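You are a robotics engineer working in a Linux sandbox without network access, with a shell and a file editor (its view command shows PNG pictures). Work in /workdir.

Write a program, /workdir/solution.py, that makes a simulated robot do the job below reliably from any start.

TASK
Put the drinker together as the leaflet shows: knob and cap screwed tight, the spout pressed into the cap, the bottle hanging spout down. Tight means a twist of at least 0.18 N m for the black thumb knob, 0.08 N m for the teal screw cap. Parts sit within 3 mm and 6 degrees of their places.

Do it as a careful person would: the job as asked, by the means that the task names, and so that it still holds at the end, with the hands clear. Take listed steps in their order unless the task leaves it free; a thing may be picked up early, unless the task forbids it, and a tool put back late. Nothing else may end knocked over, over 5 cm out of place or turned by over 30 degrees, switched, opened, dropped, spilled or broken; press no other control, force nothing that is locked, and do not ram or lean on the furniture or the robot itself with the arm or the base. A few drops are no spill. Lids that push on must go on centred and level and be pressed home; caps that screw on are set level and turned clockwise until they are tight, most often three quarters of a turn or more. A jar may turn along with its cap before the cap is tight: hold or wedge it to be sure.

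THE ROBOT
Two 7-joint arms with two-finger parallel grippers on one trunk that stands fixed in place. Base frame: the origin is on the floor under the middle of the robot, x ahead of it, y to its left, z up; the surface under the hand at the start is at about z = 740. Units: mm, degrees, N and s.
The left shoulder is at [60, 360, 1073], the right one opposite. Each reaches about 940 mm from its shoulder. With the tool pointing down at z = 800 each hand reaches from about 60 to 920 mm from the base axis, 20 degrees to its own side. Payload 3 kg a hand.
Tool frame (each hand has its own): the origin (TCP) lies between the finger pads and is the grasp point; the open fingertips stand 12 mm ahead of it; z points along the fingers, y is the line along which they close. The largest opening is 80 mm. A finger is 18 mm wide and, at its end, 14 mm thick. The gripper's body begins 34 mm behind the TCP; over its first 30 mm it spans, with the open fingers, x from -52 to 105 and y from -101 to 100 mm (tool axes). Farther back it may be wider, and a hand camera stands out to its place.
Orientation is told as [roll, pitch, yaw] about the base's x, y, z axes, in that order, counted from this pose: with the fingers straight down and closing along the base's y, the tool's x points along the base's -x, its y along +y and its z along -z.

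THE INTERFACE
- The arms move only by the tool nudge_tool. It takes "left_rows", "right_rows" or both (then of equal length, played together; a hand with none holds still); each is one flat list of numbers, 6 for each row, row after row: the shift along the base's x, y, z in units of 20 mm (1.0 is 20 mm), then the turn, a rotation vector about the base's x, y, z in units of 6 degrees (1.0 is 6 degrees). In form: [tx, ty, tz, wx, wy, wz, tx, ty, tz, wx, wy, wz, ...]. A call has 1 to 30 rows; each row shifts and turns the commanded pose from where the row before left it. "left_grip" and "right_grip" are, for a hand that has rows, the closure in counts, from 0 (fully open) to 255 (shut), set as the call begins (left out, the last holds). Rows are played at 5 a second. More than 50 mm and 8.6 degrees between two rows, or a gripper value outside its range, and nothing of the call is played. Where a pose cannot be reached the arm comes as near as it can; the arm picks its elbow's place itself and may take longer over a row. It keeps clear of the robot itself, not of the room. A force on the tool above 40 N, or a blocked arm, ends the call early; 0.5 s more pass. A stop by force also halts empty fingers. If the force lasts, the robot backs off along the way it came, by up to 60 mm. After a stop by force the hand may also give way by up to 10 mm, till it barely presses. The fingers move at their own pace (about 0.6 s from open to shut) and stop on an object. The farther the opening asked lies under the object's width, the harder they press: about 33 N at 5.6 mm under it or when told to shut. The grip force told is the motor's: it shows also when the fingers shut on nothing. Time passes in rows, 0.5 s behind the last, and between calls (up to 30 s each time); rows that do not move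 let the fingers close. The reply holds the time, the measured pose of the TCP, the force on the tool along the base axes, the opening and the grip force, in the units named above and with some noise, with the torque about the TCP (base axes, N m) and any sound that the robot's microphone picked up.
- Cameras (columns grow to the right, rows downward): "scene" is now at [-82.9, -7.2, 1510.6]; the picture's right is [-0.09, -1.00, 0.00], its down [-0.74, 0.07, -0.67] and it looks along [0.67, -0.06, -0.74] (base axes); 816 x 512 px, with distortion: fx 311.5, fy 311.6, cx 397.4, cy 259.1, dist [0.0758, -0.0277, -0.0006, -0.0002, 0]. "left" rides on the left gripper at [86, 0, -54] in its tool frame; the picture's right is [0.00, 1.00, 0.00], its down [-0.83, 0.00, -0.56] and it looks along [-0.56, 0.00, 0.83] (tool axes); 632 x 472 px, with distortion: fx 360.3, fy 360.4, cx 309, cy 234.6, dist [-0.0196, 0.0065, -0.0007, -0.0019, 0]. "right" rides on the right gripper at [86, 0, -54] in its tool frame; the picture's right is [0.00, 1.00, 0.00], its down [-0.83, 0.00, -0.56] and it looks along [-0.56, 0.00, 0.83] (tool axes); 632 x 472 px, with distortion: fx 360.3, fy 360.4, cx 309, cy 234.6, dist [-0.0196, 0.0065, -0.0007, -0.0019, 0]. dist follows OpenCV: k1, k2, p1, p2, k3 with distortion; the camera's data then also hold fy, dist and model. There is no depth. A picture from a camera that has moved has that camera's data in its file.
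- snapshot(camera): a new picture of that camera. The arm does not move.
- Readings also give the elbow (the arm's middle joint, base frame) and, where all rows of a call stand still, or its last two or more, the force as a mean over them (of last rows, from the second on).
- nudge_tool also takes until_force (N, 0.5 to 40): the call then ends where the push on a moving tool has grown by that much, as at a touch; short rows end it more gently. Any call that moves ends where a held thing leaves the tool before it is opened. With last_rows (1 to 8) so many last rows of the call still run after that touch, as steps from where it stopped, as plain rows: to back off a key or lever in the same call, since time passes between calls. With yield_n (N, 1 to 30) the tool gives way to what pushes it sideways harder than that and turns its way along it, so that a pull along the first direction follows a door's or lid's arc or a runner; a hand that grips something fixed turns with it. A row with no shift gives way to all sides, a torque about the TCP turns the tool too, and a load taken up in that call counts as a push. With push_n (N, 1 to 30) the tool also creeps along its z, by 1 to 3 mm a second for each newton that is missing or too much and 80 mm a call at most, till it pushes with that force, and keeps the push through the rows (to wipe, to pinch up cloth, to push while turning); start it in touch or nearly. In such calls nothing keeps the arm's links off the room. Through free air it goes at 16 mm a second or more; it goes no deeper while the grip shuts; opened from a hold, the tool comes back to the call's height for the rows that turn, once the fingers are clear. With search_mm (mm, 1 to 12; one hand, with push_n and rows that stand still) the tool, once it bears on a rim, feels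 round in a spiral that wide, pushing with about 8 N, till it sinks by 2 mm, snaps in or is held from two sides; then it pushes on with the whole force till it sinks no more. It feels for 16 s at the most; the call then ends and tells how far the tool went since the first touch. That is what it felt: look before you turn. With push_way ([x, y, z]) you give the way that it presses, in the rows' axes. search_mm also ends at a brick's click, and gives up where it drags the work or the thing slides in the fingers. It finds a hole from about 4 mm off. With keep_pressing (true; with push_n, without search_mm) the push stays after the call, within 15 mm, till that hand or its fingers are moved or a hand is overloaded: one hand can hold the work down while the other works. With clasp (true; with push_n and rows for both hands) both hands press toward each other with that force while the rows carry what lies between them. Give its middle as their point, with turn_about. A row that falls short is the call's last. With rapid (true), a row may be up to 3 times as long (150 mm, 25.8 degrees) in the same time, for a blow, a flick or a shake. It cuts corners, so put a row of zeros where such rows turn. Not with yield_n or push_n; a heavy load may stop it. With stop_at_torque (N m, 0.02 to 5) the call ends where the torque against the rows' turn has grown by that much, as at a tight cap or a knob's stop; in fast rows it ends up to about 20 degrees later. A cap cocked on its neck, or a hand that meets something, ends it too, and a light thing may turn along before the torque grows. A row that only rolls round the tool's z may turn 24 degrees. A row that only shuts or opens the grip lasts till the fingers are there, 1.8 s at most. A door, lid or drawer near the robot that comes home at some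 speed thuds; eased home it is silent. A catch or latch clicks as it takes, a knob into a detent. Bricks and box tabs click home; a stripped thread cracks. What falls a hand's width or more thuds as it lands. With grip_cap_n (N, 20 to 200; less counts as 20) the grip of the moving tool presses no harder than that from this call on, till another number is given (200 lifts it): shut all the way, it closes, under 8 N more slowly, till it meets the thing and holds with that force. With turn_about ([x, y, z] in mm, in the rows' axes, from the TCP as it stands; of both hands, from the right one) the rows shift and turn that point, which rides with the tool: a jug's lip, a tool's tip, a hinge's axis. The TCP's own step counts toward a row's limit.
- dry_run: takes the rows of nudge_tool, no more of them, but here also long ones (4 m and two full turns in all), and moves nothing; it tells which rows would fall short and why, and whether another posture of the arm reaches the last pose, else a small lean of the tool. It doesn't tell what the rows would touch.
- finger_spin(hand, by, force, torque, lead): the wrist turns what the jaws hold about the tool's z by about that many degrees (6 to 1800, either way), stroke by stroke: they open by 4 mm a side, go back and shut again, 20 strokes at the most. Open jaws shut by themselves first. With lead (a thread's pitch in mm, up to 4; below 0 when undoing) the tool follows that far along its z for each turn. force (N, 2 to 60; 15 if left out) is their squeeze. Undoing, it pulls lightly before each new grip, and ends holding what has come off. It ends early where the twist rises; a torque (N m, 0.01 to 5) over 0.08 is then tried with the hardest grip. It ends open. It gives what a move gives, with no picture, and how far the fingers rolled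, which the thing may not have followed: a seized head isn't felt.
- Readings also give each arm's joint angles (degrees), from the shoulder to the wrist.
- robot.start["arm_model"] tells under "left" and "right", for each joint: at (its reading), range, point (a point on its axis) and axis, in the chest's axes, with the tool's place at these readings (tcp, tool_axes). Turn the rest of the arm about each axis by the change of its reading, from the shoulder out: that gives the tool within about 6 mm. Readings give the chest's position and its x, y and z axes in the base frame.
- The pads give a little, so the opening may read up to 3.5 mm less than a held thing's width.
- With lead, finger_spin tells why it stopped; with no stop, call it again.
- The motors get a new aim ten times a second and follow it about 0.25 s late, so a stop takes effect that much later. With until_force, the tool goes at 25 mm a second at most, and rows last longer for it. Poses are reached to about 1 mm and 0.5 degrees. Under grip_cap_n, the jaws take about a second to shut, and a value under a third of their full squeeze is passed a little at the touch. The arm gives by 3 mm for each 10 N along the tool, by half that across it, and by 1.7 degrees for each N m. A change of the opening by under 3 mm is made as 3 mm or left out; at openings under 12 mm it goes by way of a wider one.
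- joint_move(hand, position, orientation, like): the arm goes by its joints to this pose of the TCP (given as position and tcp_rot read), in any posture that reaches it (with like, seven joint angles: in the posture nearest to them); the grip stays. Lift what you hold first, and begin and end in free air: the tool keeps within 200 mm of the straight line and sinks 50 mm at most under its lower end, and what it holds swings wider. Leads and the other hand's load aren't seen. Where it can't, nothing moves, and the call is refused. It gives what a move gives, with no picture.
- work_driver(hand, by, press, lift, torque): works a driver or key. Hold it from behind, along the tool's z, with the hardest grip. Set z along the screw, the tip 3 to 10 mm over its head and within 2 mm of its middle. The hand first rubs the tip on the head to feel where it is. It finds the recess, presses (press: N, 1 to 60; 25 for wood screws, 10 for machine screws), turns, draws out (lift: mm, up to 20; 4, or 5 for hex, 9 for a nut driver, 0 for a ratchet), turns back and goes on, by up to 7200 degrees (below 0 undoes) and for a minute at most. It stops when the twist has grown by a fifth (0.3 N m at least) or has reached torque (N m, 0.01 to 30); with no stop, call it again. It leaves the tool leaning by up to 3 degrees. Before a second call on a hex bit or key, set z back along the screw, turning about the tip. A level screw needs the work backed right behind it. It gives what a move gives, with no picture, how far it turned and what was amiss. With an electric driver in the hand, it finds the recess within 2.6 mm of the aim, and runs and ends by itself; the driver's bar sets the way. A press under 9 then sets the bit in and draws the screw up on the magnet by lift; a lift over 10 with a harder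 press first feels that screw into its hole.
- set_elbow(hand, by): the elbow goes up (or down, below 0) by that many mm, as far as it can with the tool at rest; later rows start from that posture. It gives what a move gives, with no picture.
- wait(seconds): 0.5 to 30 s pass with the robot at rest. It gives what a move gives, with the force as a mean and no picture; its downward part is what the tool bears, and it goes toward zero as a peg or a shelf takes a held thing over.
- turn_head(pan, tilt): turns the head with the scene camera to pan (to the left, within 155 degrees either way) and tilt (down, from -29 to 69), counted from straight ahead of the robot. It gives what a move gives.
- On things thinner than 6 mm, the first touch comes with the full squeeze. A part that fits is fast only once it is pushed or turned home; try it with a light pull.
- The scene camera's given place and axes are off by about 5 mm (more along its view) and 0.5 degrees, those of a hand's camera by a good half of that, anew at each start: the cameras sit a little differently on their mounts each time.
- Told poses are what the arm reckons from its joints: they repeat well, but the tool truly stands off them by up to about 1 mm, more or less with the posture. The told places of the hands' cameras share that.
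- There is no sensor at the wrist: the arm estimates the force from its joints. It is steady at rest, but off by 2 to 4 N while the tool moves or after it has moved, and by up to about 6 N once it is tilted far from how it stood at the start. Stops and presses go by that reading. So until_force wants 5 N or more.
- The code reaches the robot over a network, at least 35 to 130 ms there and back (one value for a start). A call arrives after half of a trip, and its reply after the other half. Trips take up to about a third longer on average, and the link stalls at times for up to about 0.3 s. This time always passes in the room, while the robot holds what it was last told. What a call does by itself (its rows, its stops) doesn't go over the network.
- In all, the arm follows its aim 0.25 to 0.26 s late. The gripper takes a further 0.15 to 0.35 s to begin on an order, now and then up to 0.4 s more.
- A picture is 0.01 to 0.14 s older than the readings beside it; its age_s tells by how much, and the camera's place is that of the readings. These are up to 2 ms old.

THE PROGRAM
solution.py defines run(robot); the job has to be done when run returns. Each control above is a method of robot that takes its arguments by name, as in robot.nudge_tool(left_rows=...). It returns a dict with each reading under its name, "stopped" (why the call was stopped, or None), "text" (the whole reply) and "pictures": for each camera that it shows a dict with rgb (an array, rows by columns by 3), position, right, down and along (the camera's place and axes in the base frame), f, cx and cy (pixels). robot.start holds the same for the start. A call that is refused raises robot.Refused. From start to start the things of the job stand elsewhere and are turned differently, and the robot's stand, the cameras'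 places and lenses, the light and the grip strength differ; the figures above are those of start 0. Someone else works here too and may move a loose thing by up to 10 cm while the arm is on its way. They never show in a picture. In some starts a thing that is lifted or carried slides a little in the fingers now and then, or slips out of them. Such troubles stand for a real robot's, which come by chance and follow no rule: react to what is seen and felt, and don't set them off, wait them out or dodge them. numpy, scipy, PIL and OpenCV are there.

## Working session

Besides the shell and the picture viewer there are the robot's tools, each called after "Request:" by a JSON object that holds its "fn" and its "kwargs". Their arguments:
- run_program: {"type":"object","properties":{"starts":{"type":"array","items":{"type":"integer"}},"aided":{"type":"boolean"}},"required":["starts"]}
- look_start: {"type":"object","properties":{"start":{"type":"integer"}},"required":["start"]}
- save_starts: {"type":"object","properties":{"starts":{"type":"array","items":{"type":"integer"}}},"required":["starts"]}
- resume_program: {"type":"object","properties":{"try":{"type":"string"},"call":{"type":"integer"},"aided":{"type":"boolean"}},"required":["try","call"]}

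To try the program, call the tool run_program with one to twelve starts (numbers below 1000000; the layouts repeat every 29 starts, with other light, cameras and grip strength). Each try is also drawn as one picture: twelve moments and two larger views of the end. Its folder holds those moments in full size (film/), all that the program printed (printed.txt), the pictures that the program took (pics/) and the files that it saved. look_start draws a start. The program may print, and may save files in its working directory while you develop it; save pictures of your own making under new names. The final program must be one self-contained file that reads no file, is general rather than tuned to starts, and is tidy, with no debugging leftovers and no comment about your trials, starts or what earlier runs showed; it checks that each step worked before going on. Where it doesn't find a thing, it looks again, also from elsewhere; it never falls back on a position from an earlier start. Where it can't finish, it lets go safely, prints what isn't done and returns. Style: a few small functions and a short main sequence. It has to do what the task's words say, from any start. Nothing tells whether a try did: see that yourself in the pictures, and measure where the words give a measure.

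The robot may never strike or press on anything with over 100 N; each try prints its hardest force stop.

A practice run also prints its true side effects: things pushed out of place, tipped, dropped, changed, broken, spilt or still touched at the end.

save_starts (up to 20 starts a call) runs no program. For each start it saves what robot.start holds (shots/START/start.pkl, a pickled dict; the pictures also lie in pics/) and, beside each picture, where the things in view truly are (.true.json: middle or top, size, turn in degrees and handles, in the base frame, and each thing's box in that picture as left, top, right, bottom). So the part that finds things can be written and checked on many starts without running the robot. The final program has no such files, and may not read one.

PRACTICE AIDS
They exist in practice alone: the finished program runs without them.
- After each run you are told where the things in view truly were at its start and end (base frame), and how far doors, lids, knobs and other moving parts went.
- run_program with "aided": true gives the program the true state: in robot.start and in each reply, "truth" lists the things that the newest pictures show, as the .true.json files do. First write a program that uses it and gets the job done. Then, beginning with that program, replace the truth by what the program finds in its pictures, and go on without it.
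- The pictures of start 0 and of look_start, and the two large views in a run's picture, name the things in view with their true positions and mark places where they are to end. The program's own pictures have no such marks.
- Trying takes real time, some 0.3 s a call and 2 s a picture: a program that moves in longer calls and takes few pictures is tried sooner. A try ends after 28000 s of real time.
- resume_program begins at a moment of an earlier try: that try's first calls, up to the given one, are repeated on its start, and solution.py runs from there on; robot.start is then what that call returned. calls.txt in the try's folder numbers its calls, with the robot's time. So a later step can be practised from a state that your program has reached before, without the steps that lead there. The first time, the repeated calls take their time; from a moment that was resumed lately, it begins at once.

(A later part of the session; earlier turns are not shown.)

```bash
cd /workdir && ./b.sh && wc -l p/*.py solution.py && cat b.sh && cat devtail.py && cat exp_run.py
```

```text
   204 p/1_geo.py
   108 p/2_kit.py
    53 p/3_chain.py
   381 p/4_see.py
   341 p/5_robot.py
   449 p/6_job.py
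  1619 solution.py
  3155 total
#!/bin/bash
# b.sh [run call]: dev build
cd /workdir
R=None; [ -n "$1" ] && R="('/workdir/runs/$1',$2)"
(cat p/[1-6]*.py exp_run.py; echo "_RESUME=$R"; cat devtail.py) > solution.py; python3 -m py_compile solution.py


# ================= development only
import pickle as _pickle, time as _time, traceback as _tb
np.set_printoptions(precision=1, suppress=True, linewidth=200)
_NAMES={'drinker stand':'stand','teal screw cap':'cap','steel spout':'spout','drinker bottle':'bottle','ring bracket':'bracket','square wooden sleeve':'sleeve','steel drip dish':'dish','black thumb knob':'knob','drinker leaflet':'leaflet'}
def _dec(r):
    r=dict(r)
    if r.get('pictures'): r['pictures']={c:dict(p,rgb=cv2.imdecode(p['rgb'],1)) for c,p in r['pictures'].items()}
    return r
class _Rec:
    def __init__(s, robot):
        s.r, s.Refused, s.log, s.truth, s.n = robot, robot.Refused, [], {}, 0
        s.old=_pickle.load(open(_RESUME[0]+'/log.pkl','rb'))[:_RESUME[1]+1] if _RESUME and type(robot).__name__!='Replay' else None
        s.start = _dec(s.old[0][2]) if s.old else dict(robot.start); s.note('start', {}, s.start); s.out=open('trace.txt','w')
    def note(s, name, k, reply):
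        for t in reply.get('truth') or []: s.truth[_NAMES.get(t['name'], t['name'])] = t
        r = dict(reply)
        if r.get('pictures'): r['pictures'] = {c: dict(p, rgb=cv2.imencode('.png', p['rgb'])[1]) for c, p in r['pictures'].items()}
        s.log.append((name, k, r))
    def say(s,*a): print(*a,file=s.out,flush=True)
    def __getattr__(s, name):
        def call(**k):
            try:
                if s.old and len(s.log)<len(s.old):
                    n,_,reply=s.old[len(s.log)]; assert n==name,(len(s.log),n,name)
                    if isinstance(reply,str): raise s.Refused(reply)
                    reply=_dec(reply)
                else: reply = getattr(s.r, name)(**k)
            except s.Refused as e:
                s.log.append((name,k,str(e))); s.say('   REFUSED',name,k,e); raise
            s.note(name, k, reply); s.n+=1
            h = k.get('hand') or ('left' if 'left_rows' in k else 'right' if 'right_rows' in k else None)
            if h:
                o={a:b for a,b in k.items() if not a.endswith('rows') and a not in('hand','position','orientation','like')}
                extra=[x for x in reply['text'].split('\n') if not x.startswith(('stops so far','left_','right_','chest','head','time_s','left joints','right joints'))]
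                s.say(f"   #{len(s.log)-1} {reply['time_s']:.0f}s {name[:5]} {h[0]}", np.array(reply[h+'_position']), np.array(reply[h+'_tcp_rot']), 'F', np.array(reply[h+'_ft_force']), 'M', reply[h+'_moment'], 'op', reply[h+'_opening'], o or '', ' | '.join(extra)[:260].replace('the force on the tool changed by as much as was asked; the commanded pose now lies on the row\'s line, as far along as the tool got','touch'))
            elif name not in('wait','snapshot') or 'heard' in reply.get('text',''): s.say(f'   #{len(s.log)-1}',name,k,reply.get('text','')[-80:])
            return reply
        return call
def _true(name):
    t=_R.truth.get('bottle' if 'bottle' in name else name); return t
def _cmp(name,pose):
    t=_true(name)
    if t is None or pose is None: return 'no truth' if t is None else 'None'
    mid=carry(pose,np.array([[0,0,57.]]))[0] if name=='stand' else carry(pose,np.array([[0,0,50.]]))[0] if 'bottle' in name else PARTS[name].shape.middle(pose)
    return f"err {mid-t['centre']} tilt {angle(pose[:3,2],UP):.0f}/{t['tilt']} at {np.array(t['centre'])}"
_judge=judge
_judge_resting=judge_resting; _QUIET=[0]
def judge_resting(part,poses,views,stand):
    t=_time.time(); _QUIET[0]+=1; f=_judge_resting(part,poses,views,stand); _QUIET[0]-=1; return _told(part.shape,poses,views,f,t)
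_in_hand=in_hand
def in_hand(shape,tool,grasp,views):
    t=_time.time(); _QUIET[0]+=1; f=_in_hand(shape,tool,grasp,views); _QUIET[0]-=1; return _told(shape,[],views,f,t)
def judge(shape,poses,views,spread,*a,**k):
    t=_time.time(); f=_judge(shape,poses,views,spread,*a,**k)
    return f if _QUIET[0] else _told(shape,poses,views,f,t)
def _told(shape,poses,views,f,t):
    name=[n for n,p in SHAPES.items() if p is shape][0]
    _R.say(f' @{len(_R.log)-1} judge {name} n{len(poses)} v{len(views)} score {f.score:.2f}',_cmp(name,f.pose),f'{_time.time()-t:.1f}s')
    if _SHOW is not None and f.pose is not None: _SHOW.append((len(_R.log)-1,name,f,shape,[(v,list(v.screens)) for v in views]))
    return f
_plan=plan
def plan(cell,name,*a,**k):
    t=_time.time(); w=_plan(cell,name,*a,**k)
    _R.say(f' plan {name}', w.arm and f'{w.arm.side} cost {w.cost:.1f} w{w.grasp.width} at {w.grasp.pose[:3,3]} dir {w.grasp.pose[:3,2]}',f'{_time.time()-t:.1f}s'); return w
_inspect=inspect
def inspect(arm,view):
    g=arm.grasp.pose; _inspect(arm,view); d=inv(arm.grasp.pose)@g
    _R.say(f' in hand {arm.load}: origin {inv(arm.grasp.pose)[:3,3]} change {(inv(arm.grasp.pose)-inv(g))[:3,3]} turn {rotvec(d)}')
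def _tinit(s,m): Exception.__init__(s,m); _R.say('!! TROUBLE',m)
Trouble.__init__=_tinit
_SHOW=None
_run=run
def run(robot):
    global _R
    _R=_Rec(robot); t=_time.time(); c=_time.process_time()
    try: _run(_R)
    except Exception: _R.say(_tb.format_exc()); print(_tb.format_exc().strip().split('\n')[-1][:200])
    print(f'real {_time.time()-t:.0f}s cpu {_time.process_time()-c:.0f}s')
    if type(robot).__name__!='Replay': _pickle.dump(_R.log,open('log.pkl','wb'))
```

```bash
cd /workdir && cat p/6_job.py
```

```text
# ---------------------------------------------------------------- taking and setting down

PLAY, HOVER, ATTEMPTS = 10, 30, 10
FIRM, STANDING, HELD = [2, 2, 1, 0.01, 0.01, 0.7], [2, 2, 0.3, 0.3, 0.3, 3], [2, 2, 2, 1, 1, 1]
Plan = namedtuple("Plan", "cost arm grasp pose")
NO_PLAN = Plan(np.inf, None, None, None)


def axial(name, way=-1):
    """The grasps of a part with the tool along its axis, from its top or (1) from its foot; the best one first."""
    return sorted((grasp for grasp in PARTS[name].grasps if way * grasp.pose[2, 2] > 0.99), key=lambda g: g.cost)


def holds(name, poses, grasp):
    """The tool poses that hold a part so at these poses, without those that come from the side or from below."""
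    tools = (np.reshape(poses, (-1, 1, 4, 4)) @ PARTS[name].twins @ grasp.pose).reshape(-1, 4, 4)
    return tools[tools[:, 2, 2] < -0.3]


def plan(cell, name, goals, grasps=None, arms=None):
    """The best arm and grasp to take a part and, if there are goals, to set it at one of them."""
    grasps, best = grasps or PARTS[name].grasps, NO_PLAN
    costs = [grasp.cost for grasp in grasps] + cell.whim(len(grasps))
    for n in np.argsort(costs):
        grasp, opening = grasps[n], grasps[n].width + PLAY
        takes = holds(name, cell.places[name], grasp)
        puts = None if goals is None else holds(name, goals, grasp)
        if (not len(takes) or goals is not None and not len(puts)
                or fingers(grasp.width + 3).gap(grasp.pose[None], SHAPES[name], SAME)[0] < 0.5):
            continue
        for arm in arms or [arm for arm in cell.arms if not arm.load]:
            cost, pose = arm.choose(takes, opening, arm.obstacles(), costs[n], best.cost)
            if pose is not None and goals is not None:
                cost = arm.choose(puts, opening, arm.obstacles([name]), cost, best.cost).cost
            if cost < best.cost:
                best = Plan(cost, arm, grasp, pose)
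    return best


def inspect(arm, view):
    """Measures how the load sits in the fingers."""
    score, pose = in_hand(SHAPES[arm.load], arm.pose, arm.grasp.pose, arm.cell.screened([view], arm.load))
    if score < 0.5 * FOUND:
        raise Trouble(f"the {arm.load} is not held as it should be")
    swing, arm.grasp = norm(rotvec(inv(pose) @ arm.load_pose)), arm.grasp._replace(pose=inv(pose) @ arm.pose)
    if swing > 15:
        raise Trouble(f"the {arm.load} has swung in the fingers")


def clasp(arm, name, grasp, pose):
    """Shuts the fingers on a part that has this pose."""
    arm.grip(0)
    if not grasp.width - 4 < arm.read("opening") < grasp.width + 2:
        raise Trouble(f"the fingers did not close on the {name} as they should")
    x, _, z = (inv(pose @ grasp.pose) @ arm.pose)[:3, 3]
    arm.load, arm.grasp = name, grasp._replace(pose=grasp.pose @ shift(x, 0, z))


def close_in(arm, name, grasp, tool, spread):
    """From a pose drawn back from the tool pose: looks again, goes in and grips."""
    score, pose = judge(SHAPES[name], [tool @ inv(grasp.pose)], arm.cell.screened([arm.look()], name), spread)
    if score < 0.75 * FOUND:
        raise Trouble(f"the {name} is no longer where it was")
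    arm.jump(backed(pose @ grasp.pose, 22))
    if arm.line(pose @ grasp.pose, step=4, until_force=8):
        raise Trouble(f"the fingers met something on their way to the {name}")
    clasp(arm, name, grasp, pose)


def take(cell, name, way):
    """Picks a part up as planned; returns the arm that holds it."""
    _, arm, grasp, tool = way
    arm.grip(grasp.width + PLAY)
    arm.travel(backed(tool, HOVER))
    close_in(arm, name, grasp, tool, STANDING)
    del cell.places[name]
    arm.line(backed(arm.aim, HOVER), step=10)
    inspect(arm, arm.look())
    return arm


def setting(arm, name, goals, grasp):
    """The best tool pose to set a part at one of the goals with this grasp, or None."""
    tools = shift(z=2) @ holds(name, goals, grasp)
    tool = arm.choose(tools, grasp.width + PLAY, arm.obstacles(), arm.cell.whim(len(tools))).pose
    return None if tool is None else shift(z=-2) @ tool


def bring(arm, goals, lift):
    """Carries the load to a place above one of the goals; returns that goal."""
    tool = setting(arm, arm.load, goals, arm.grasp)
    if tool is None:
        raise Trouble(f"there is no room to set the {arm.load} down")
    arm.travel(backed(tool, lift))
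    return tool @ inv(arm.grasp.pose)


def align(arm, goal, base, place, offset, spread):
    """Brings the load to an offset from its goal on the base, by pictures of both; returns the goal as seen."""
    seat = inv(place) @ goal
    for _ in range(3):
        view = arm.look()
        inspect(arm, view)
        score, seen = judge(SHAPES[base], [place], arm.cell.screened([view], base), spread)
        if score < 0.5 * FOUND:
            raise Trouble(f"the {base} is no longer where it was")
        miss = inv(arm.load_pose) @ shift(*offset) @ seen @ seat
        arm.jump(shift(*offset) @ seen @ seat @ arm.grasp.pose)
        if norm(miss[:3, 3]) < 6 and norm(rotvec(miss)) < 3:
            break
    return seen @ seat


def advance(arm, goal, way=-UP):
    """Moves the load along a way until it touches at its goal; on a rim, it feels for the hole."""
    for _ in range(3):
        arm.line(shift(*((goal - arm.load_pose)[:3, 3] @ way + 2) * way) @ arm.aim, step=2.5, until_force=6)
        miss = (goal - arm.load_pose)[:3, 3]
        if norm(np.cross(miss, way)) > 5:
            break
        if miss @ way < 3.5:
            return
        arm.play(STILL, push_n=10, push_way=way.tolist(), search_mm=4)
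        arm.aim = arm.pose
    raise Trouble(f"the {arm.load} does not go into its place")


def let_go(arm):
    arm.cell.places[arm.load], arm.load = arm.load_pose, None
    arm.grip(arm.grasp.width + PLAY)
    arm.line(backed(arm.aim, HOVER), step=10)


def free_places(cell, name, anyhow=False):
    """Poses in which a part can rest, in its usual way or anyhow, at a roomy place that both arms reach."""
    spots = np.stack(np.meshgrid(range(-110, 91, 20), np.r_[-300:-150:20, 160:301:20], 10), -1).reshape(-1, 3)
    spots = carry(cell.stand, spots)
    room = np.min([shape.distance(carry(inv(pose), spots)) for shape, pose in cell.obstacles(["floor", name])], 0)
    x, y, _ = spots[np.argmax(np.minimum(room, 75) - 0.12 * norm(spots[:, :2] - [520, 0]) + cell.whim(len(spots)))]
    shape, _, lies, _ = PARTS[name]
    return np.array([settle(shape, shift(*[x, y, 0] - shape.middle(lie)) @ lie, cell.stand)
                     for lie in lies if anyhow or np.allclose(lie[2], lies[0][2])])


def hold_out(arm):
    """Holds the load out level toward the other arm, above a free part of the board."""
    x, y, z = arm.cell.stand[:3, 3]
    spot = shift(min(x - 30, 580), y - np.copysign(150, y) + 60 * arm.sign, z + 265)
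    poses = spot @ turn(x=90 * arm.sign) @ ROUND
    tool = arm.choose(poses, 80, arm.obstacles(), 8 * np.abs(poses[:, 2, 1]) + arm.cell.whim(len(poses))).pose
    if tool is None:
        raise Trouble(f"the {arm.load} cannot be held out")
    arm.travel(tool)
    inspect(arm, arm.look())


def meet(giver, grasps):
    """The other hand takes hold of the giver's load too."""
    hold_out(giver)
    name, taker, best = giver.load, giver.other, NO_PLAN
    for grasp in sorted(grasps, key=lambda grasp: grasp.cost):
        tools = giver.load_pose @ PARTS[name].twins @ grasp.pose
        costs = grasp.cost + 10 * np.abs(tools[:, :3, 1] @ giver.pose[:3, 1]) + 50 * (tools[:, 2, 2] < -0.3)
        cost, tool = taker.choose(tools, grasp.width + PLAY, taker.obstacles(together=True), costs, best.cost)
        if cost < best.cost:
            best = Plan(cost, taker, grasp, tool)
    if best.pose is None:
        raise Trouble(f"the other hand cannot take the {name}")
    taker.grip(best.grasp.width + 2 * PLAY)
    taker.travel(backed(best.pose, 130), together=True)
    taker.jump(backed(best.pose, 50))
    close_in(taker, name, best.grasp, best.pose, HELD)
    return taker


def withdraw(arm):
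    """Opens a hand whose load the other one holds, and draws it back."""
    arm.load = None
    arm.grip(arm.grasp.width + 2 * PLAY)
    arm.line(backed(arm.aim, 110))
    return arm.other


def set_down(arm, anyhow=False):
    """Sets the load at a roomy place: the usual way up, else anyhow if that will do, else through the other hand."""
    cell, name = arm.cell, arm.load
    for goals in free_places(cell, name), free_places(cell, name, anyhow):
        if setting(arm, name, goals, arm.grasp) is not None:
            break
    else:
        goals = free_places(cell, name)
        meet(arm, [grasp for grasp in PARTS[name].grasps
                   if (goals[0] @ grasp.pose)[2, 2] < -0.8 and setting(arm.other, name, goals, grasp) is not None])
        arm = withdraw(arm)
    tool = shift(z=-4) @ bring(arm, goals, 100) @ arm.grasp.pose
    for _ in range(3):
        if not arm.line(tool, step=3, until_force=6) or arm.pose[2, 3] < tool[2, 3] + 8:
            break
    let_go(arm)


def rearrange(cell, name):
    way = plan(cell, name, free_places(cell, name))
    way = way if way.arm else plan(cell, name, None)
    if not way.arm:
        raise Trouble(f"there is no way to take the {name}")
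    set_down(take(cell, name, way))


def fetch(cell, name, goal, grasps=None, arms=None):
    """Takes a part so that it can be set at the goal; returns the arm that holds it."""
    for _ in range(3):
        locate(cell, name)
        way = plan(cell, name, goal, grasps, arms)
        if way.arm:
            return take(cell, name, way)
        rearrange(cell, name)
    raise Trouble(f"the {name} cannot be taken the right way")


def spin(arm, by, torque, lead):
    """Turns what is between the fingers clockwise and ends open; returns whether the twist rose to the torque."""
    arm.load = None
    stopped = arm.order("finger_spin", hand=arm.side, by=by, torque=torque, lead=lead)
    arm.aim = arm.pose
    return "twist" in (stopped or "")


# ---------------------------------------------------------------- the job

def check_seat(arm, name, goal, base="stand"):
    """Looks from two sides whether a part that was let go sits at its goal on the base."""
    cell, shape, seat = arm.cell, SHAPES[name], inv(arm.cell.places[base]) @ goal
    views = close_views(cell, name, arm)
    score, pose = judge(shape, [goal, cell.places[name]], views, [1, 1, 2, 3, 3, 3])
    if score < FOUND:
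        raise Trouble(f"the {name} is not in its place")
    cell.places[name] = pose
    goal = refine(SHAPES[base], cell.places[base], cell.screened(views, base), FIRM).pose @ seat
    if norm((shape.middle(pose) - shape.middle(goal)) / [2.6, 2.6, 4.2]) > 1 or angle(pose[:3, 2], goal[:3, 2]) > 4:
        raise Trouble(f"the {name} does not sit well")
    cell.places[name] = goal


def mount(cell, name, seat, lifts, base="stand", grasps=None):
    """Lowers a part onto its seat on the base, lining it up at each of the heights above that."""
    goal = cell.places[base] @ seat
    arm = cell.holder(name) or fetch(cell, name, goal, grasps)
    goal = bring(arm, goal, lifts[0] + 2)
    for lift in lifts:
        seen = align(arm, goal, base, cell.places[base], lift * UP, FIRM)
    advance(arm, seen)
    let_go(arm)
    check_seat(arm, name, goal, base)


def fit_part(name, seat, lifts, base, cell):
    mount(cell, name, seat, lifts, base)
    cell.loose.remove(name)


def screw_knob(cell):
    seat = shift(POST_X, 0, BRACKET_TOP)
    if cell.attempt:
        locate(cell, "knob")
    if "knob" not in cell.places or norm((cell.places["knob"] - cell.stand @ seat)[:3, 3]) > 8:
        mount(cell, "knob", shift(POST_X, 0, THREAD_START), [15], grasps=axial("knob"))
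    _, arm, grasp, tool = plan(cell, "knob", None, axial("knob")[:1])
    if not arm:
        raise Trouble("the knob is out of reach")
    arm.grip(grasp.width + PLAY)
    arm.travel(backed(tool, HOVER))
    close_in(arm, "knob", grasp, tool, STANDING)
    tight = any(spin(arm, 720, 0.24, STUD_PITCH) for _ in range(4))
    spin(arm, 30, 0.3, STUD_PITCH)
    arm.line(backed(arm.aim, HOVER), step=10)
    check_seat(arm, "knob", cell.stand @ seat)
    if not tight:
        raise Trouble("the knob does not come tight")
    cell.loose.remove("knob")


def join(arm, whole, *parts):
    """From now on the parts count as a whole, which the arm holds."""
    for name in parts:
        arm.cell.loose.remove(name)
        arm.cell.places.pop(name, None)
    arm.cell.loose.append(whole)
    arm.load = whole


def spout_arm(cell):
    """The arm on the spout's side."""
    if "spout" not in cell.places:
        locate(cell, "spout")
    return max(cell.arms, key=lambda arm: arm.sign * cell.places["spout"][1, 3])


def stand_bottle(cell, arm):
    """Sees to it that the bottle stands upright, well on the board, with room for the arm's hand to turn above it."""
    grasp = axial("capped bottle")[0]
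    for _ in range(3):
        locate(cell, "bottle")
        tools = cell.places["bottle"] @ ROUND @ grasp.pose
        inside = np.abs(inv(cell.stand) @ cell.places["bottle"])[:2, 3] < BOARD_SIZE / 2 - 30
        if inside.all() and tools[0, 2, 2] < -0.99 and arm.choose(tools, 45, arm.obstacles()).cost < 12:
            if min(shape.gap(tools, *obstacle).min() for shape in (HAND, fingers(45))
                   for obstacle in arm.obstacles(["bottle"])) > 6:
                return
        rearrange(cell, "bottle")
    raise Trouble("the bottle cannot be stood clear")


def square_up(arm, pose):
    """Sets the open hand on an upright pose's axis, turning it as little as can be."""
    tools = pose @ yaws(1)
    arm.jump(tools[np.argmax(tools[:, :3, 0] @ arm.pose[:3, 0])])


def start_cap(cell):
    """Screws the cap onto the standing bottle until that turns along, and lifts the bottle by it."""
    arm, grasp = spout_arm(cell), axial("capped bottle")[0]
    stand_bottle(cell, arm)
    fetch(cell, "cap", cell.places["bottle"] @ shift(z=CAP_ON_NECK), axial("cap"), [arm])
    goal = bring(arm, cell.places["bottle"] @ shift(z=CAP_ON_NECK), 25)
    goal = align(arm, goal, "bottle", cell.places["bottle"], 18 * UP, STANDING)
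    advance(arm, goal)
    bottle, cell.places["cap"], arm.load = goal @ shift(z=-CAP_ON_NECK), goal, None
    arm.grip(grasp.width + PLAY)
    square_up(arm, bottle @ grasp.pose)
    spin(arm, 450, 0.1, NECK_PITCH)
    square_up(arm, bottle @ grasp.pose)
    clasp(arm, "cap", axial("cap")[0], arm.aim @ inv(axial("cap")[0].pose))
    del cell.places["cap"]
    arm.line(backed(arm.aim, HOVER), step=10)
    views = cell.screened([arm.look()], "bottle")
    stayed, came = (judge(SHAPES["bottle"], [pose], views, STANDING) for pose in (bottle, shift(z=HOVER) @ bottle))
    if stayed.score > max(came.score, FOUND):
        raise Trouble("the cap has not caught the thread")
    join(arm, "capped bottle", "bottle", "cap")
    arm.grasp = grasp
    inspect(arm, views[0])


def hold_both_ends(cell, name):
    """One hand holds the bottle by its cap and the other by its foot; returns the first."""
    arm = cell.holder(name) or fetch(cell, name, None, axial(name)[:1], [spout_arm(cell)])
    if arm.by_foot:
        return meet(arm, axial(name)[:1])
    return meet(arm, axial(name, 1)[:1]).other


def screw_cap(cell):
    if "cap" in cell.loose:
        start_cap(cell)
    arm = hold_both_ends(cell, "capped bottle")
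    tight = spin(arm, 1080, 0.18, NECK_PITCH)
    holder = withdraw(arm)
    if not tight:
        raise Trouble("the cap does not come tight")
    join(holder, "shut bottle", "capped bottle")


def push_in(arm, bottle):
    """Presses the spout into the cap till it snaps; if that is not heard, a light pull has to show it fast."""
    out, arm.cell.sounds = bottle[:3, 2], ""
    tools = bottle @ shift(z=SPOUT_PRESSED) @ ROUND @ arm.grasp.pose
    costs = 20 * tools[:, 2, 2] + arm.cell.whim(len(tools))
    tool = arm.choose(shift(*20 * out) @ tools, 20, arm.obstacles(together=True), costs).pose
    if tool is None:
        raise Trouble("the spout cannot be brought to the cap")
    arm.travel(shift(*50 * out) @ tool, together=True)
    try:
        arm.jump(tool)
        goal = align(arm, shift(*-20 * out) @ tool @ inv(arm.grasp.pose), "shut bottle", bottle, 14 * out, HELD)
        advance(arm, goal, -out)
        arm.line(shift(*-30 * out) @ arm.aim, step=2, until_force=22)
        arm.line(goal @ arm.grasp.pose, step=3)
        if "snap" not in arm.cell.sounds and not arm.line(shift(*20 * out) @ arm.aim, step=2, until_force=5):
            raise Trouble("the spout does not snap in")
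    except Trouble:
        arm.line(shift(*70 * out) @ arm.aim, step=10)
        raise


def press_spout(cell):
    """One hand holds the bottle by its foot while the other, holding the spout by its tube, presses it in."""
    holder = cell.holder("shut bottle") or withdraw(hold_both_ends(cell, "shut bottle"))
    arm = fetch(cell, "spout", None, [grasp for grasp in PARTS["spout"].grasps if grasp.pose[2, 0] < -0.99][:1])
    hold_out(holder)
    push_in(arm, holder.load_pose)
    join(holder, "whole bottle", "shut bottle", "spout")
    withdraw(arm)


STEPS = {
    "find the kit": get_bearings,
    "set the dish into its ring": partial(fit_part, "dish", shift(RING_X, 0, BASE_TOP), [19], "stand"),
    "slide the sleeve over the post": partial(fit_part, "sleeve", shift(POST_X, 0, BASE_TOP), [108], "stand"),
    "set the bracket on the post": partial(fit_part, "bracket", shift(POST_X, 0, SLEEVE_TOP), [52], "stand"),
    "screw the knob tight": screw_knob,
    "screw the cap tight": screw_cap,
    "press the spout into the cap": press_spout,
    "hang the bottle": partial(fit_part, "whole bottle", shift(RING_X - POST_X, 0, BRACKET_TOP - SLEEVE_TOP + SHOULDER)
                               @ DOWN, [75, 33], "bracket"),
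}


def free_hands(cell, keep_bottle=True):
    """Opens and draws back the empty hands, and sets down what the others hold."""
    for arm in cell.arms:
        arm.aim = arm.pose
        if not arm.load:
            arm.grip(arm.read("opening") + PLAY)
            if norm((arm.pose - arm.other.pose)[:3, 3]) < 180 and arm.other.load:
                arm.line(backed(arm.aim, 110))
    for arm in sorted(cell.arms, key=lambda arm: arm.by_foot):
        if arm.load and not (keep_bottle and arm.by_foot):
            set_down(arm, anyhow=True)


def persist(cell, step):
    """Tries a step until it works; returns whether it did."""
    for cell.attempt in range(ATTEMPTS):
        try:
            if cell.attempt:
                free_hands(cell)
            step(cell)
            return True
        except Trouble as trouble:
            print(f"Trouble: {trouble}")
    return False


def retire(cell):
    free_hands(cell, keep_bottle=False)
    for arm in cell.arms:
        arm.park()


def run(robot):
    cell, todo = Cell(robot), list(STEPS)
    while todo and persist(cell, STEPS[todo[0]]):
        todo.pop(0)
    if not persist(cell, retire):
        todo.append("clear the hands")
    print("Not done: " + ", ".join(todo) if todo else "The drinker is put together.")
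```

```bash
cd /workdir && cat p/5_robot.py
```

```text
# ---------------------------------------------------------------- the arms

STILL = [[0.0] * 6]
CEILING = Shape(100, air=[Box(0, 110, 400, 600)])
Choice = namedtuple("Choice", "cost pose")
NO_CHOICE = Choice(np.inf, None)


def viewing(target, distance, yaw=0, pitch=0):
    """The tool pose whose camera looks at the target."""
    return shift(*target) @ turn(z=yaw) @ turn(y=pitch) @ DOWN @ shift(*-distance * CAMERA[:3, 2] - CAMERA[:3, 3])


def backed(pose, by):
    """A tool pose drawn back from its work: upward, or along the tool where that lies about level."""
    return shift(z=by) @ pose if pose[2, 2] < -0.3 else pose @ shift(z=-by)


class Arm:
    def __init__(self, cell, side):
        self.cell, self.side, self.sign = cell, side, 1 if side == "left" else -1
        start = cell.readings
        self.chain = Chain(start["arm_model"][side], frame(start["chest position"], start["chest axes"]))
        self.mount, self.green = SAME, None
        self.aim, self.load, self.grasp = self.pose, None, None

    def read(self, name):
        return self.cell.readings[f"{self.side}_{name}"]

    @property
    def other(self):
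        return self.cell.arms[self.sign > 0]

    @property
    def pose(self):
        axes = Rotation.from_euler("xyz", self.read("tcp_rot"), degrees=True).as_matrix().T
        return frame(self.read("position"), axes) @ DOWN

    @property
    def load_pose(self):
        return self.pose @ inv(self.grasp.pose)

    @property
    def by_foot(self):
        """Whether the hand holds the bottle from its foot."""
        return "bottle" in (self.load or "") and self.grasp.pose[2, 2] > 0.99

    def bodies(self, opening=None):
        """Hand, fingers and load in the tool's frame; given an opening, the empty hand so far open."""
        load = [(SHAPES[self.load], inv(self.grasp.pose))] if self.load and opening is None else []
        return [(HAND, SAME), (fingers(round(opening or self.read("opening"))), SAME)] + load

    def obstacles(self, without=(), together=False):
        other = [(shape, self.other.pose @ pose) for shape, pose in self.other.bodies()] if together else []
        return self.cell.obstacles(without) + other

    def gaps(self, poses, joints, bodies, obstacles):
        """How far the bodies and the forearm keep from each obstacle: obstacles by poses."""
        tools, points, _ = self.chain.forward(joints)
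        spine = np.linspace(points[:, 3], points[:, 5], 6, axis=1) + (poses - tools)[:, None, :3, 3]
        return np.array([np.min([shape.gap(poses @ local, other, place) for shape, local in bodies]
                                + [other.distance(carry(inv(place), spine)).min(1) - 70], 0)
                         for other, place in obstacles])

    def choose(self, poses, opening, obstacles, costs=0.0, limit=np.inf):
        """The pose that is best reached and has most room, on its way in too."""
        crossing = -self.sign * poses[:, 1, 3]
        costs = costs + 0.02 * np.maximum(crossing, 0)
        usable = (costs < limit) & (crossing < 260)
        if not usable.any():
            return NO_CHOICE
        poses, best = poses[usable], Choice(limit, None)
        joints, room = self.chain.solve(poses)
        costs = costs[usable] + np.where(room < 3, np.inf, 0.3 * np.maximum(25 - room, 0)) + 0.01 * np.abs(joints[:, 6])
        soft = np.array([shape is not FLOOR for shape, _ in obstacles])
        for n in np.argsort(costs):
            if costs[n] >= best.cost - 0.3:
                break
            for backs in (0,), (0, 10, 24, 45, 75, 120):
                way = np.array([backed(poses[n], by) for by in backs])
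                gaps = self.gaps(way, np.tile(joints[n], (len(way), 1)), self.bodies(opening), obstacles).min(1)
                cost = costs[n] + np.sum(np.maximum(8 - gaps[soft], 0) ** 2) / 4
                if gaps.min() < 0.9 or cost >= best.cost:
                    break
            else:
                best = Choice(cost, poses[n])
        return best if best.pose is not None else NO_CHOICE

    def order(self, control, **arguments):
        """Calls one of the robot's controls; returns why it was stopped, if so."""
        try:
            self.cell.readings = getattr(self.cell.robot, control)(**arguments)
        except self.cell.robot.Refused as refusal:
            raise Refusal(f"{control} was refused: {refusal}") from refusal
        self.cell.sounds += self.cell.readings.get("heard") or ""
        for arm in self.cell.arms:
            if arm.load and arm.read("opening") < 0.6 * arm.grasp.width:
                name, arm.load, arm.aim, self.aim = arm.load, None, arm.pose, self.pose
                raise Trouble(f"the {name} slipped out of the fingers")
        return self.cell.readings["stopped"]

    def play(self, rows, **options):
        """Plays rows of (shift in mm, turn in degrees); returns why they were stopped, if so."""
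        flat = (np.array(rows) / [20, 20, 20, 6, 6, 6]).ravel().tolist()
        return self.order("nudge_tool", **{f"{self.side}_rows": flat}, **options)

    def line(self, goal, step=30, **options):
        """Goes straight to a pose; returns why it stopped short, if so."""
        way = np.r_[(goal - self.aim)[:3, 3], rotvec(goal @ inv(self.aim))]
        count = int(min(30, np.ceil(max(norm(way[:3]) / step, norm(way[3:]) / 8, 1))))
        stopped = self.play([way / count] * count, **options)
        self.aim = self.pose if stopped else goal
        return stopped

    def jump(self, goal, joints=None):
        """Goes to a pose by the joints, which is the more exact way. Without joint angles, it keeps its posture."""
        stopped = self.order("joint_move", hand=self.side, position=goal[:3, 3].tolist(),
                             orientation=roll_pitch_yaw(goal @ DOWN),
                             like=self.read("joint angles") if joints is None else joints.tolist())
        self.aim = self.pose if stopped else goal
        if stopped:
            raise Trouble(f"the {self.side} arm was stopped on its way")

    def follow(self, poses, path, stride):
        """Goes along poses by their joint angles, or by rows where the robot finds no way for the joints."""
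        for n in range(stride, len(poses), stride):
            try:
                self.jump(poses[n], path[n])
            except Refusal:
                for pose in poses[n - stride + 1:n + 1]:
                    if self.line(pose) or norm((self.pose - pose)[:3, 3]) > 10:
                        raise Trouble(f"the {self.side} arm cannot follow its way") from None
                self.jump(poses[n])

    def travel(self, goal, together=False):
        """Rises, crosses over the things on the table and comes down to a pose. The other arm makes room first."""
        if not together:
            self.other.park()
        obstacles = self.obstacles(together=together) + [(CEILING, self.cell.stand)]
        final = self.chain.solve(goal[None])[0][0]
        for height in self.cell.stand[2, 3] + np.arange(135, 450, 20):
            start, end = (shift(z=max(0, height - pose[2, 3])) @ pose for pose in (self.aim, goal))
            joints, room = self.chain.approach(np.array([start, end]), np.array([self.read("joint angles"), final]))
            rises = start[2, 3] > self.aim[2, 3] + 1
            path = np.linspace(joints[0] if rises else self.read("joint angles"), joints[1], 13)
            poses = self.chain.forward(path)[0]
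            if room[1] >= 0 and self.gaps(poses, path, self.bodies(), obstacles).min() > 8:
                break
        else:
            raise Trouble(f"the {self.side} arm has no clear way")
        if rises and self.line(start):
            raise Trouble(f"the {self.side} arm was stopped as it rose")
        sags = poses[:, 2, 3].min() < min(start[2, 3], end[2, 3]) - 25
        self.follow(np.vstack([poses[:-1], end[None]]), path, 4 if sags else 12)
        if end[2, 3] > goal[2, 3]:
            self.jump(goal, final)

    def park(self):
        """Waits at its own side: high up, or with a load low over the middle of the table."""
        x, y, z = self.cell.stand[:3, 3]
        x, z = (x, z + 215) if self.load else (min(x, 520), z + 350)
        rest = shift(x, y / 2 + 400 * self.sign, z) @ DOWN
        if norm((rest - self.aim)[:3, 3]) > 30:
            self.travel(rest, together=True)

    def grip(self, opening):
        self.play(STILL, **{f"{self.side}_grip": int(np.clip(255 * (1 - opening / 80), 0, 255))})

    def look(self):
        self.order("wait", seconds=0.5)
        picture = self.cell.robot.snapshot(camera=self.side)["pictures"][self.side]
        hands = [(fingers(round(arm.read("opening")) + 2), arm.pose) for arm in self.cell.arms]
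        return View(picture, self.pose @ CAMERA @ self.mount, self.green, hands)


# ---------------------------------------------------------------- what is where

class Cell:
    """The robot and what it knows of the things before it."""

    def __init__(self, robot):
        self.robot, self.readings = robot, robot.start
        self.arms = [Arm(self, side) for side in ("left", "right")]
        self.places, self.attempt, self.sounds = {}, 0, ""
        self.loose = ["bracket", "sleeve", "bottle", "dish", "knob", "cap", "spout"]
        self.set_board(shift(450, 0, TABLE_HEIGHT + BOARD_THICKNESS))

    @property
    def stand(self):
        return self.places["stand"]

    def set_board(self, pose):
        self.places.update(floor=pose, fixtures=pose, stand=pose)

    def holder(self, name):
        return next((arm for arm in self.arms if arm.load == name), None)

    def whim(self, count):
        """Extra costs that make each new attempt at a step choose otherwise."""
        return 4 * min(self.attempt, 2) * np.random.default_rng(self.attempt).random(count)

    def obstacles(self, without=()):
        return [(SHAPES[name], pose) for name, pose in self.places.items() if name not in without]

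    def screened(self, views, *without):
        """The views, with all known things but the named ones marked as standing in the way."""
        loads = [(SHAPES[arm.load], arm.load_pose) for arm in self.arms if arm.load and arm.load not in without]
        for view in views:
            view.screens[2:] = self.obstacles(("floor", *without)) + loads
        return views


def overview(cell, arm, x, y):
    """Takes an arm's camera high over this place on the board."""
    target = carry(cell.stand, np.array([[x + 80, y, 0]]))[0]
    poses = [viewing(target, distance, 0, pitch) for distance in (480, 430, 380) for pitch in (22, 14, 6)]
    choice = arm.choose(np.array(poses), 80, arm.obstacles(), 2.0 * np.arange(len(poses)))
    if choice.pose is None:
        raise Trouble(f"the {arm.side} arm cannot get over the board")
    arm.travel(choice.pose, together=abs((choice.pose - arm.other.aim)[1, 3]) > 340)


def look_round(cell):
    """Finds the board with the head's camera."""
    for arm in cell.arms:
        arm.park()
    for head in (None, (0, 45), (25, 45), (-25, 45), (0, 30), (0, 60)):
        if head:
            cell.arms[0].order("turn_head", pan=head[0], tilt=head[1])
        picture = cell.robot.snapshot(camera="scene")["pictures"]["scene"]
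        axes = [picture[name] for name in ("right", "down", "along")]
        share, board = find_board(View(picture, frame(picture["position"], axes)))
        if share > 0.68:
            return board
    raise Trouble("the board was not found")


def sight_pads(arm):
    """Measures from the finger pads where a hand's camera sits, and from the board how it sees colours."""
    arm.mount, sightings = SAME, []
    for opening in (25, 70):
        arm.grip(opening)
        sightings.append((arm.look(), arm.pose, arm.read("opening")))
    share, arm.mount = find_pads(sightings)
    if share < 0.55:
        raise Trouble(f"the {arm.side} camera does not see its fingers")
    for view, _, _ in sightings:
        view.pose = view.pose @ arm.mount
        view.green = arm.green = board_green(view, arm.cell.stand)
    return sightings


def get_bearings(cell):
    """Finds the stand, the leaflet and the parts, and calibrates the hands' cameras on the stand."""
    cell.set_board(look_round(cell))
    sightings = []
    for arm in cell.arms:
        overview(cell, arm, -30 * cell.attempt, 180 * arm.sign)
        sightings.append(sight_pads(arm))
    views = [pair[-1][0] for pair in sightings]
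    score, stand = find_stand(views, cell.stand)
    if score < FOUND:
        raise Trouble("the stand was not found")
    cell.set_board(stand)
    leaflet = find_leaflet(views, stand)
    if leaflet is not None:
        cell.places["leaflet"] = leaflet
    find_loose_parts(cell, views)
    for arm, pair, view in zip(cell.arms, sightings, views):
        near = close_views(cell, "stand", arm, 3, 55)
        error, stand = calibrate(pair, cell.screened([view], "stand") + near, cell.stand)
        arm.mount = arm.mount @ error
        cell.set_board(stand)


def find_loose_parts(cell, views):
    """Looks for each loose part where it was, and else all over the table."""
    for name in cell.loose:
        if not cell.holder(name):
            before, fit = cell.places.pop(name, None), Fit(0, None)
            if before is not None:
                fit = Fit(judge(SHAPES[name], [before], cell.screened(views), AT_REST).score, before)
            if fit.score < 1.5 * FOUND:
                fit = best_of([Fit(max(fit.score, 0.7 * FOUND), before),
                               find(PARTS[name], cell.screened(views), cell.stand)])
            if fit.pose is not None:
                cell.places[name] = fit.pose


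def survey(cell, attempt):
    """Looks over the whole table from two places, other ones at each attempt."""
    free, views = [arm for arm in cell.arms if not arm.load], []
    x, y = [(0, 180), (-70, 60), (50, 300), (50, 60), (-70, 300)][attempt % 5]
    for arm, y in zip(free * 2, (y, y if len(free) > 1 else y - 220)):
        overview(cell, arm, x, y * arm.sign)
        views.append(arm.look())
    find_loose_parts(cell, views)


def close_views(cell, name, arm=None, count=2, spacing=45):
    """Near views of a thing, from sides `spacing` degrees apart and as little hidden as can be."""
    shape, pose = SHAPES[name], cell.places[name]
    middle, points = shape.middle(pose), carry(pose, shape.hull[::3])
    angles = [(yaw, pitch) for yaw in range(0, 360, 30) for pitch in (-10, 5, 20)]
    poses = np.array([viewing(middle, 235, yaw, pitch) for yaw, pitch in angles])
    eyes = (poses @ CAMERA)[:, :3, 3]
    hidden = [np.any([other.hides(carry(inv(place), points), carry(inv(place), eye[None])[0])
                      for other, place in cell.obstacles(["floor", name])], 0).mean() for eye in eyes]
    costs, views = 60 * np.array(hidden) + 0.1 * np.abs(np.array(angles)[:, 1] - 5) + cell.whim(len(poses)), []
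    arm = arm or max((arm for arm in cell.arms if not arm.load), key=lambda arm: arm.sign * middle[1])
    for _ in range(count):
        choice = arm.choose(poses, arm.read("opening"), arm.obstacles(), costs)
        if choice.pose is None:
            raise Trouble(f"the {name} is out of reach")
        arm.travel(choice.pose)
        views.append(arm.look())
        apart = angle(unit(eyes - middle), unit(views[-1].eye - middle))
        costs = costs + 0.6 * np.maximum(spacing - apart, 0)
    return cell.screened(views, name)


def measure(cell, name, views):
    """Fits a part to near views of the place where it was seen, in whichever way it lies there."""
    part, before = PARTS[name], cell.places[name]
    poses = [pose for view in views for pose in guesses(
        view, part.shape, part.rests, view.pixels(part.shape.middle(before)[None])[0], cell.stand, 5)]
    return judge_resting(part, [before] + poses, views, cell.stand)


def locate(cell, name):
    """Measures where a loose part lies. If it is not where it was, the table is searched for it."""
    for attempt in range(6):
        survey(cell, attempt)
        if name in cell.places:
            score, cell.places[name] = measure(cell, name, close_views(cell, name))
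            if score > FOUND:
                return
            del cell.places[name]
    raise Trouble(f"the {name} was not found")
```

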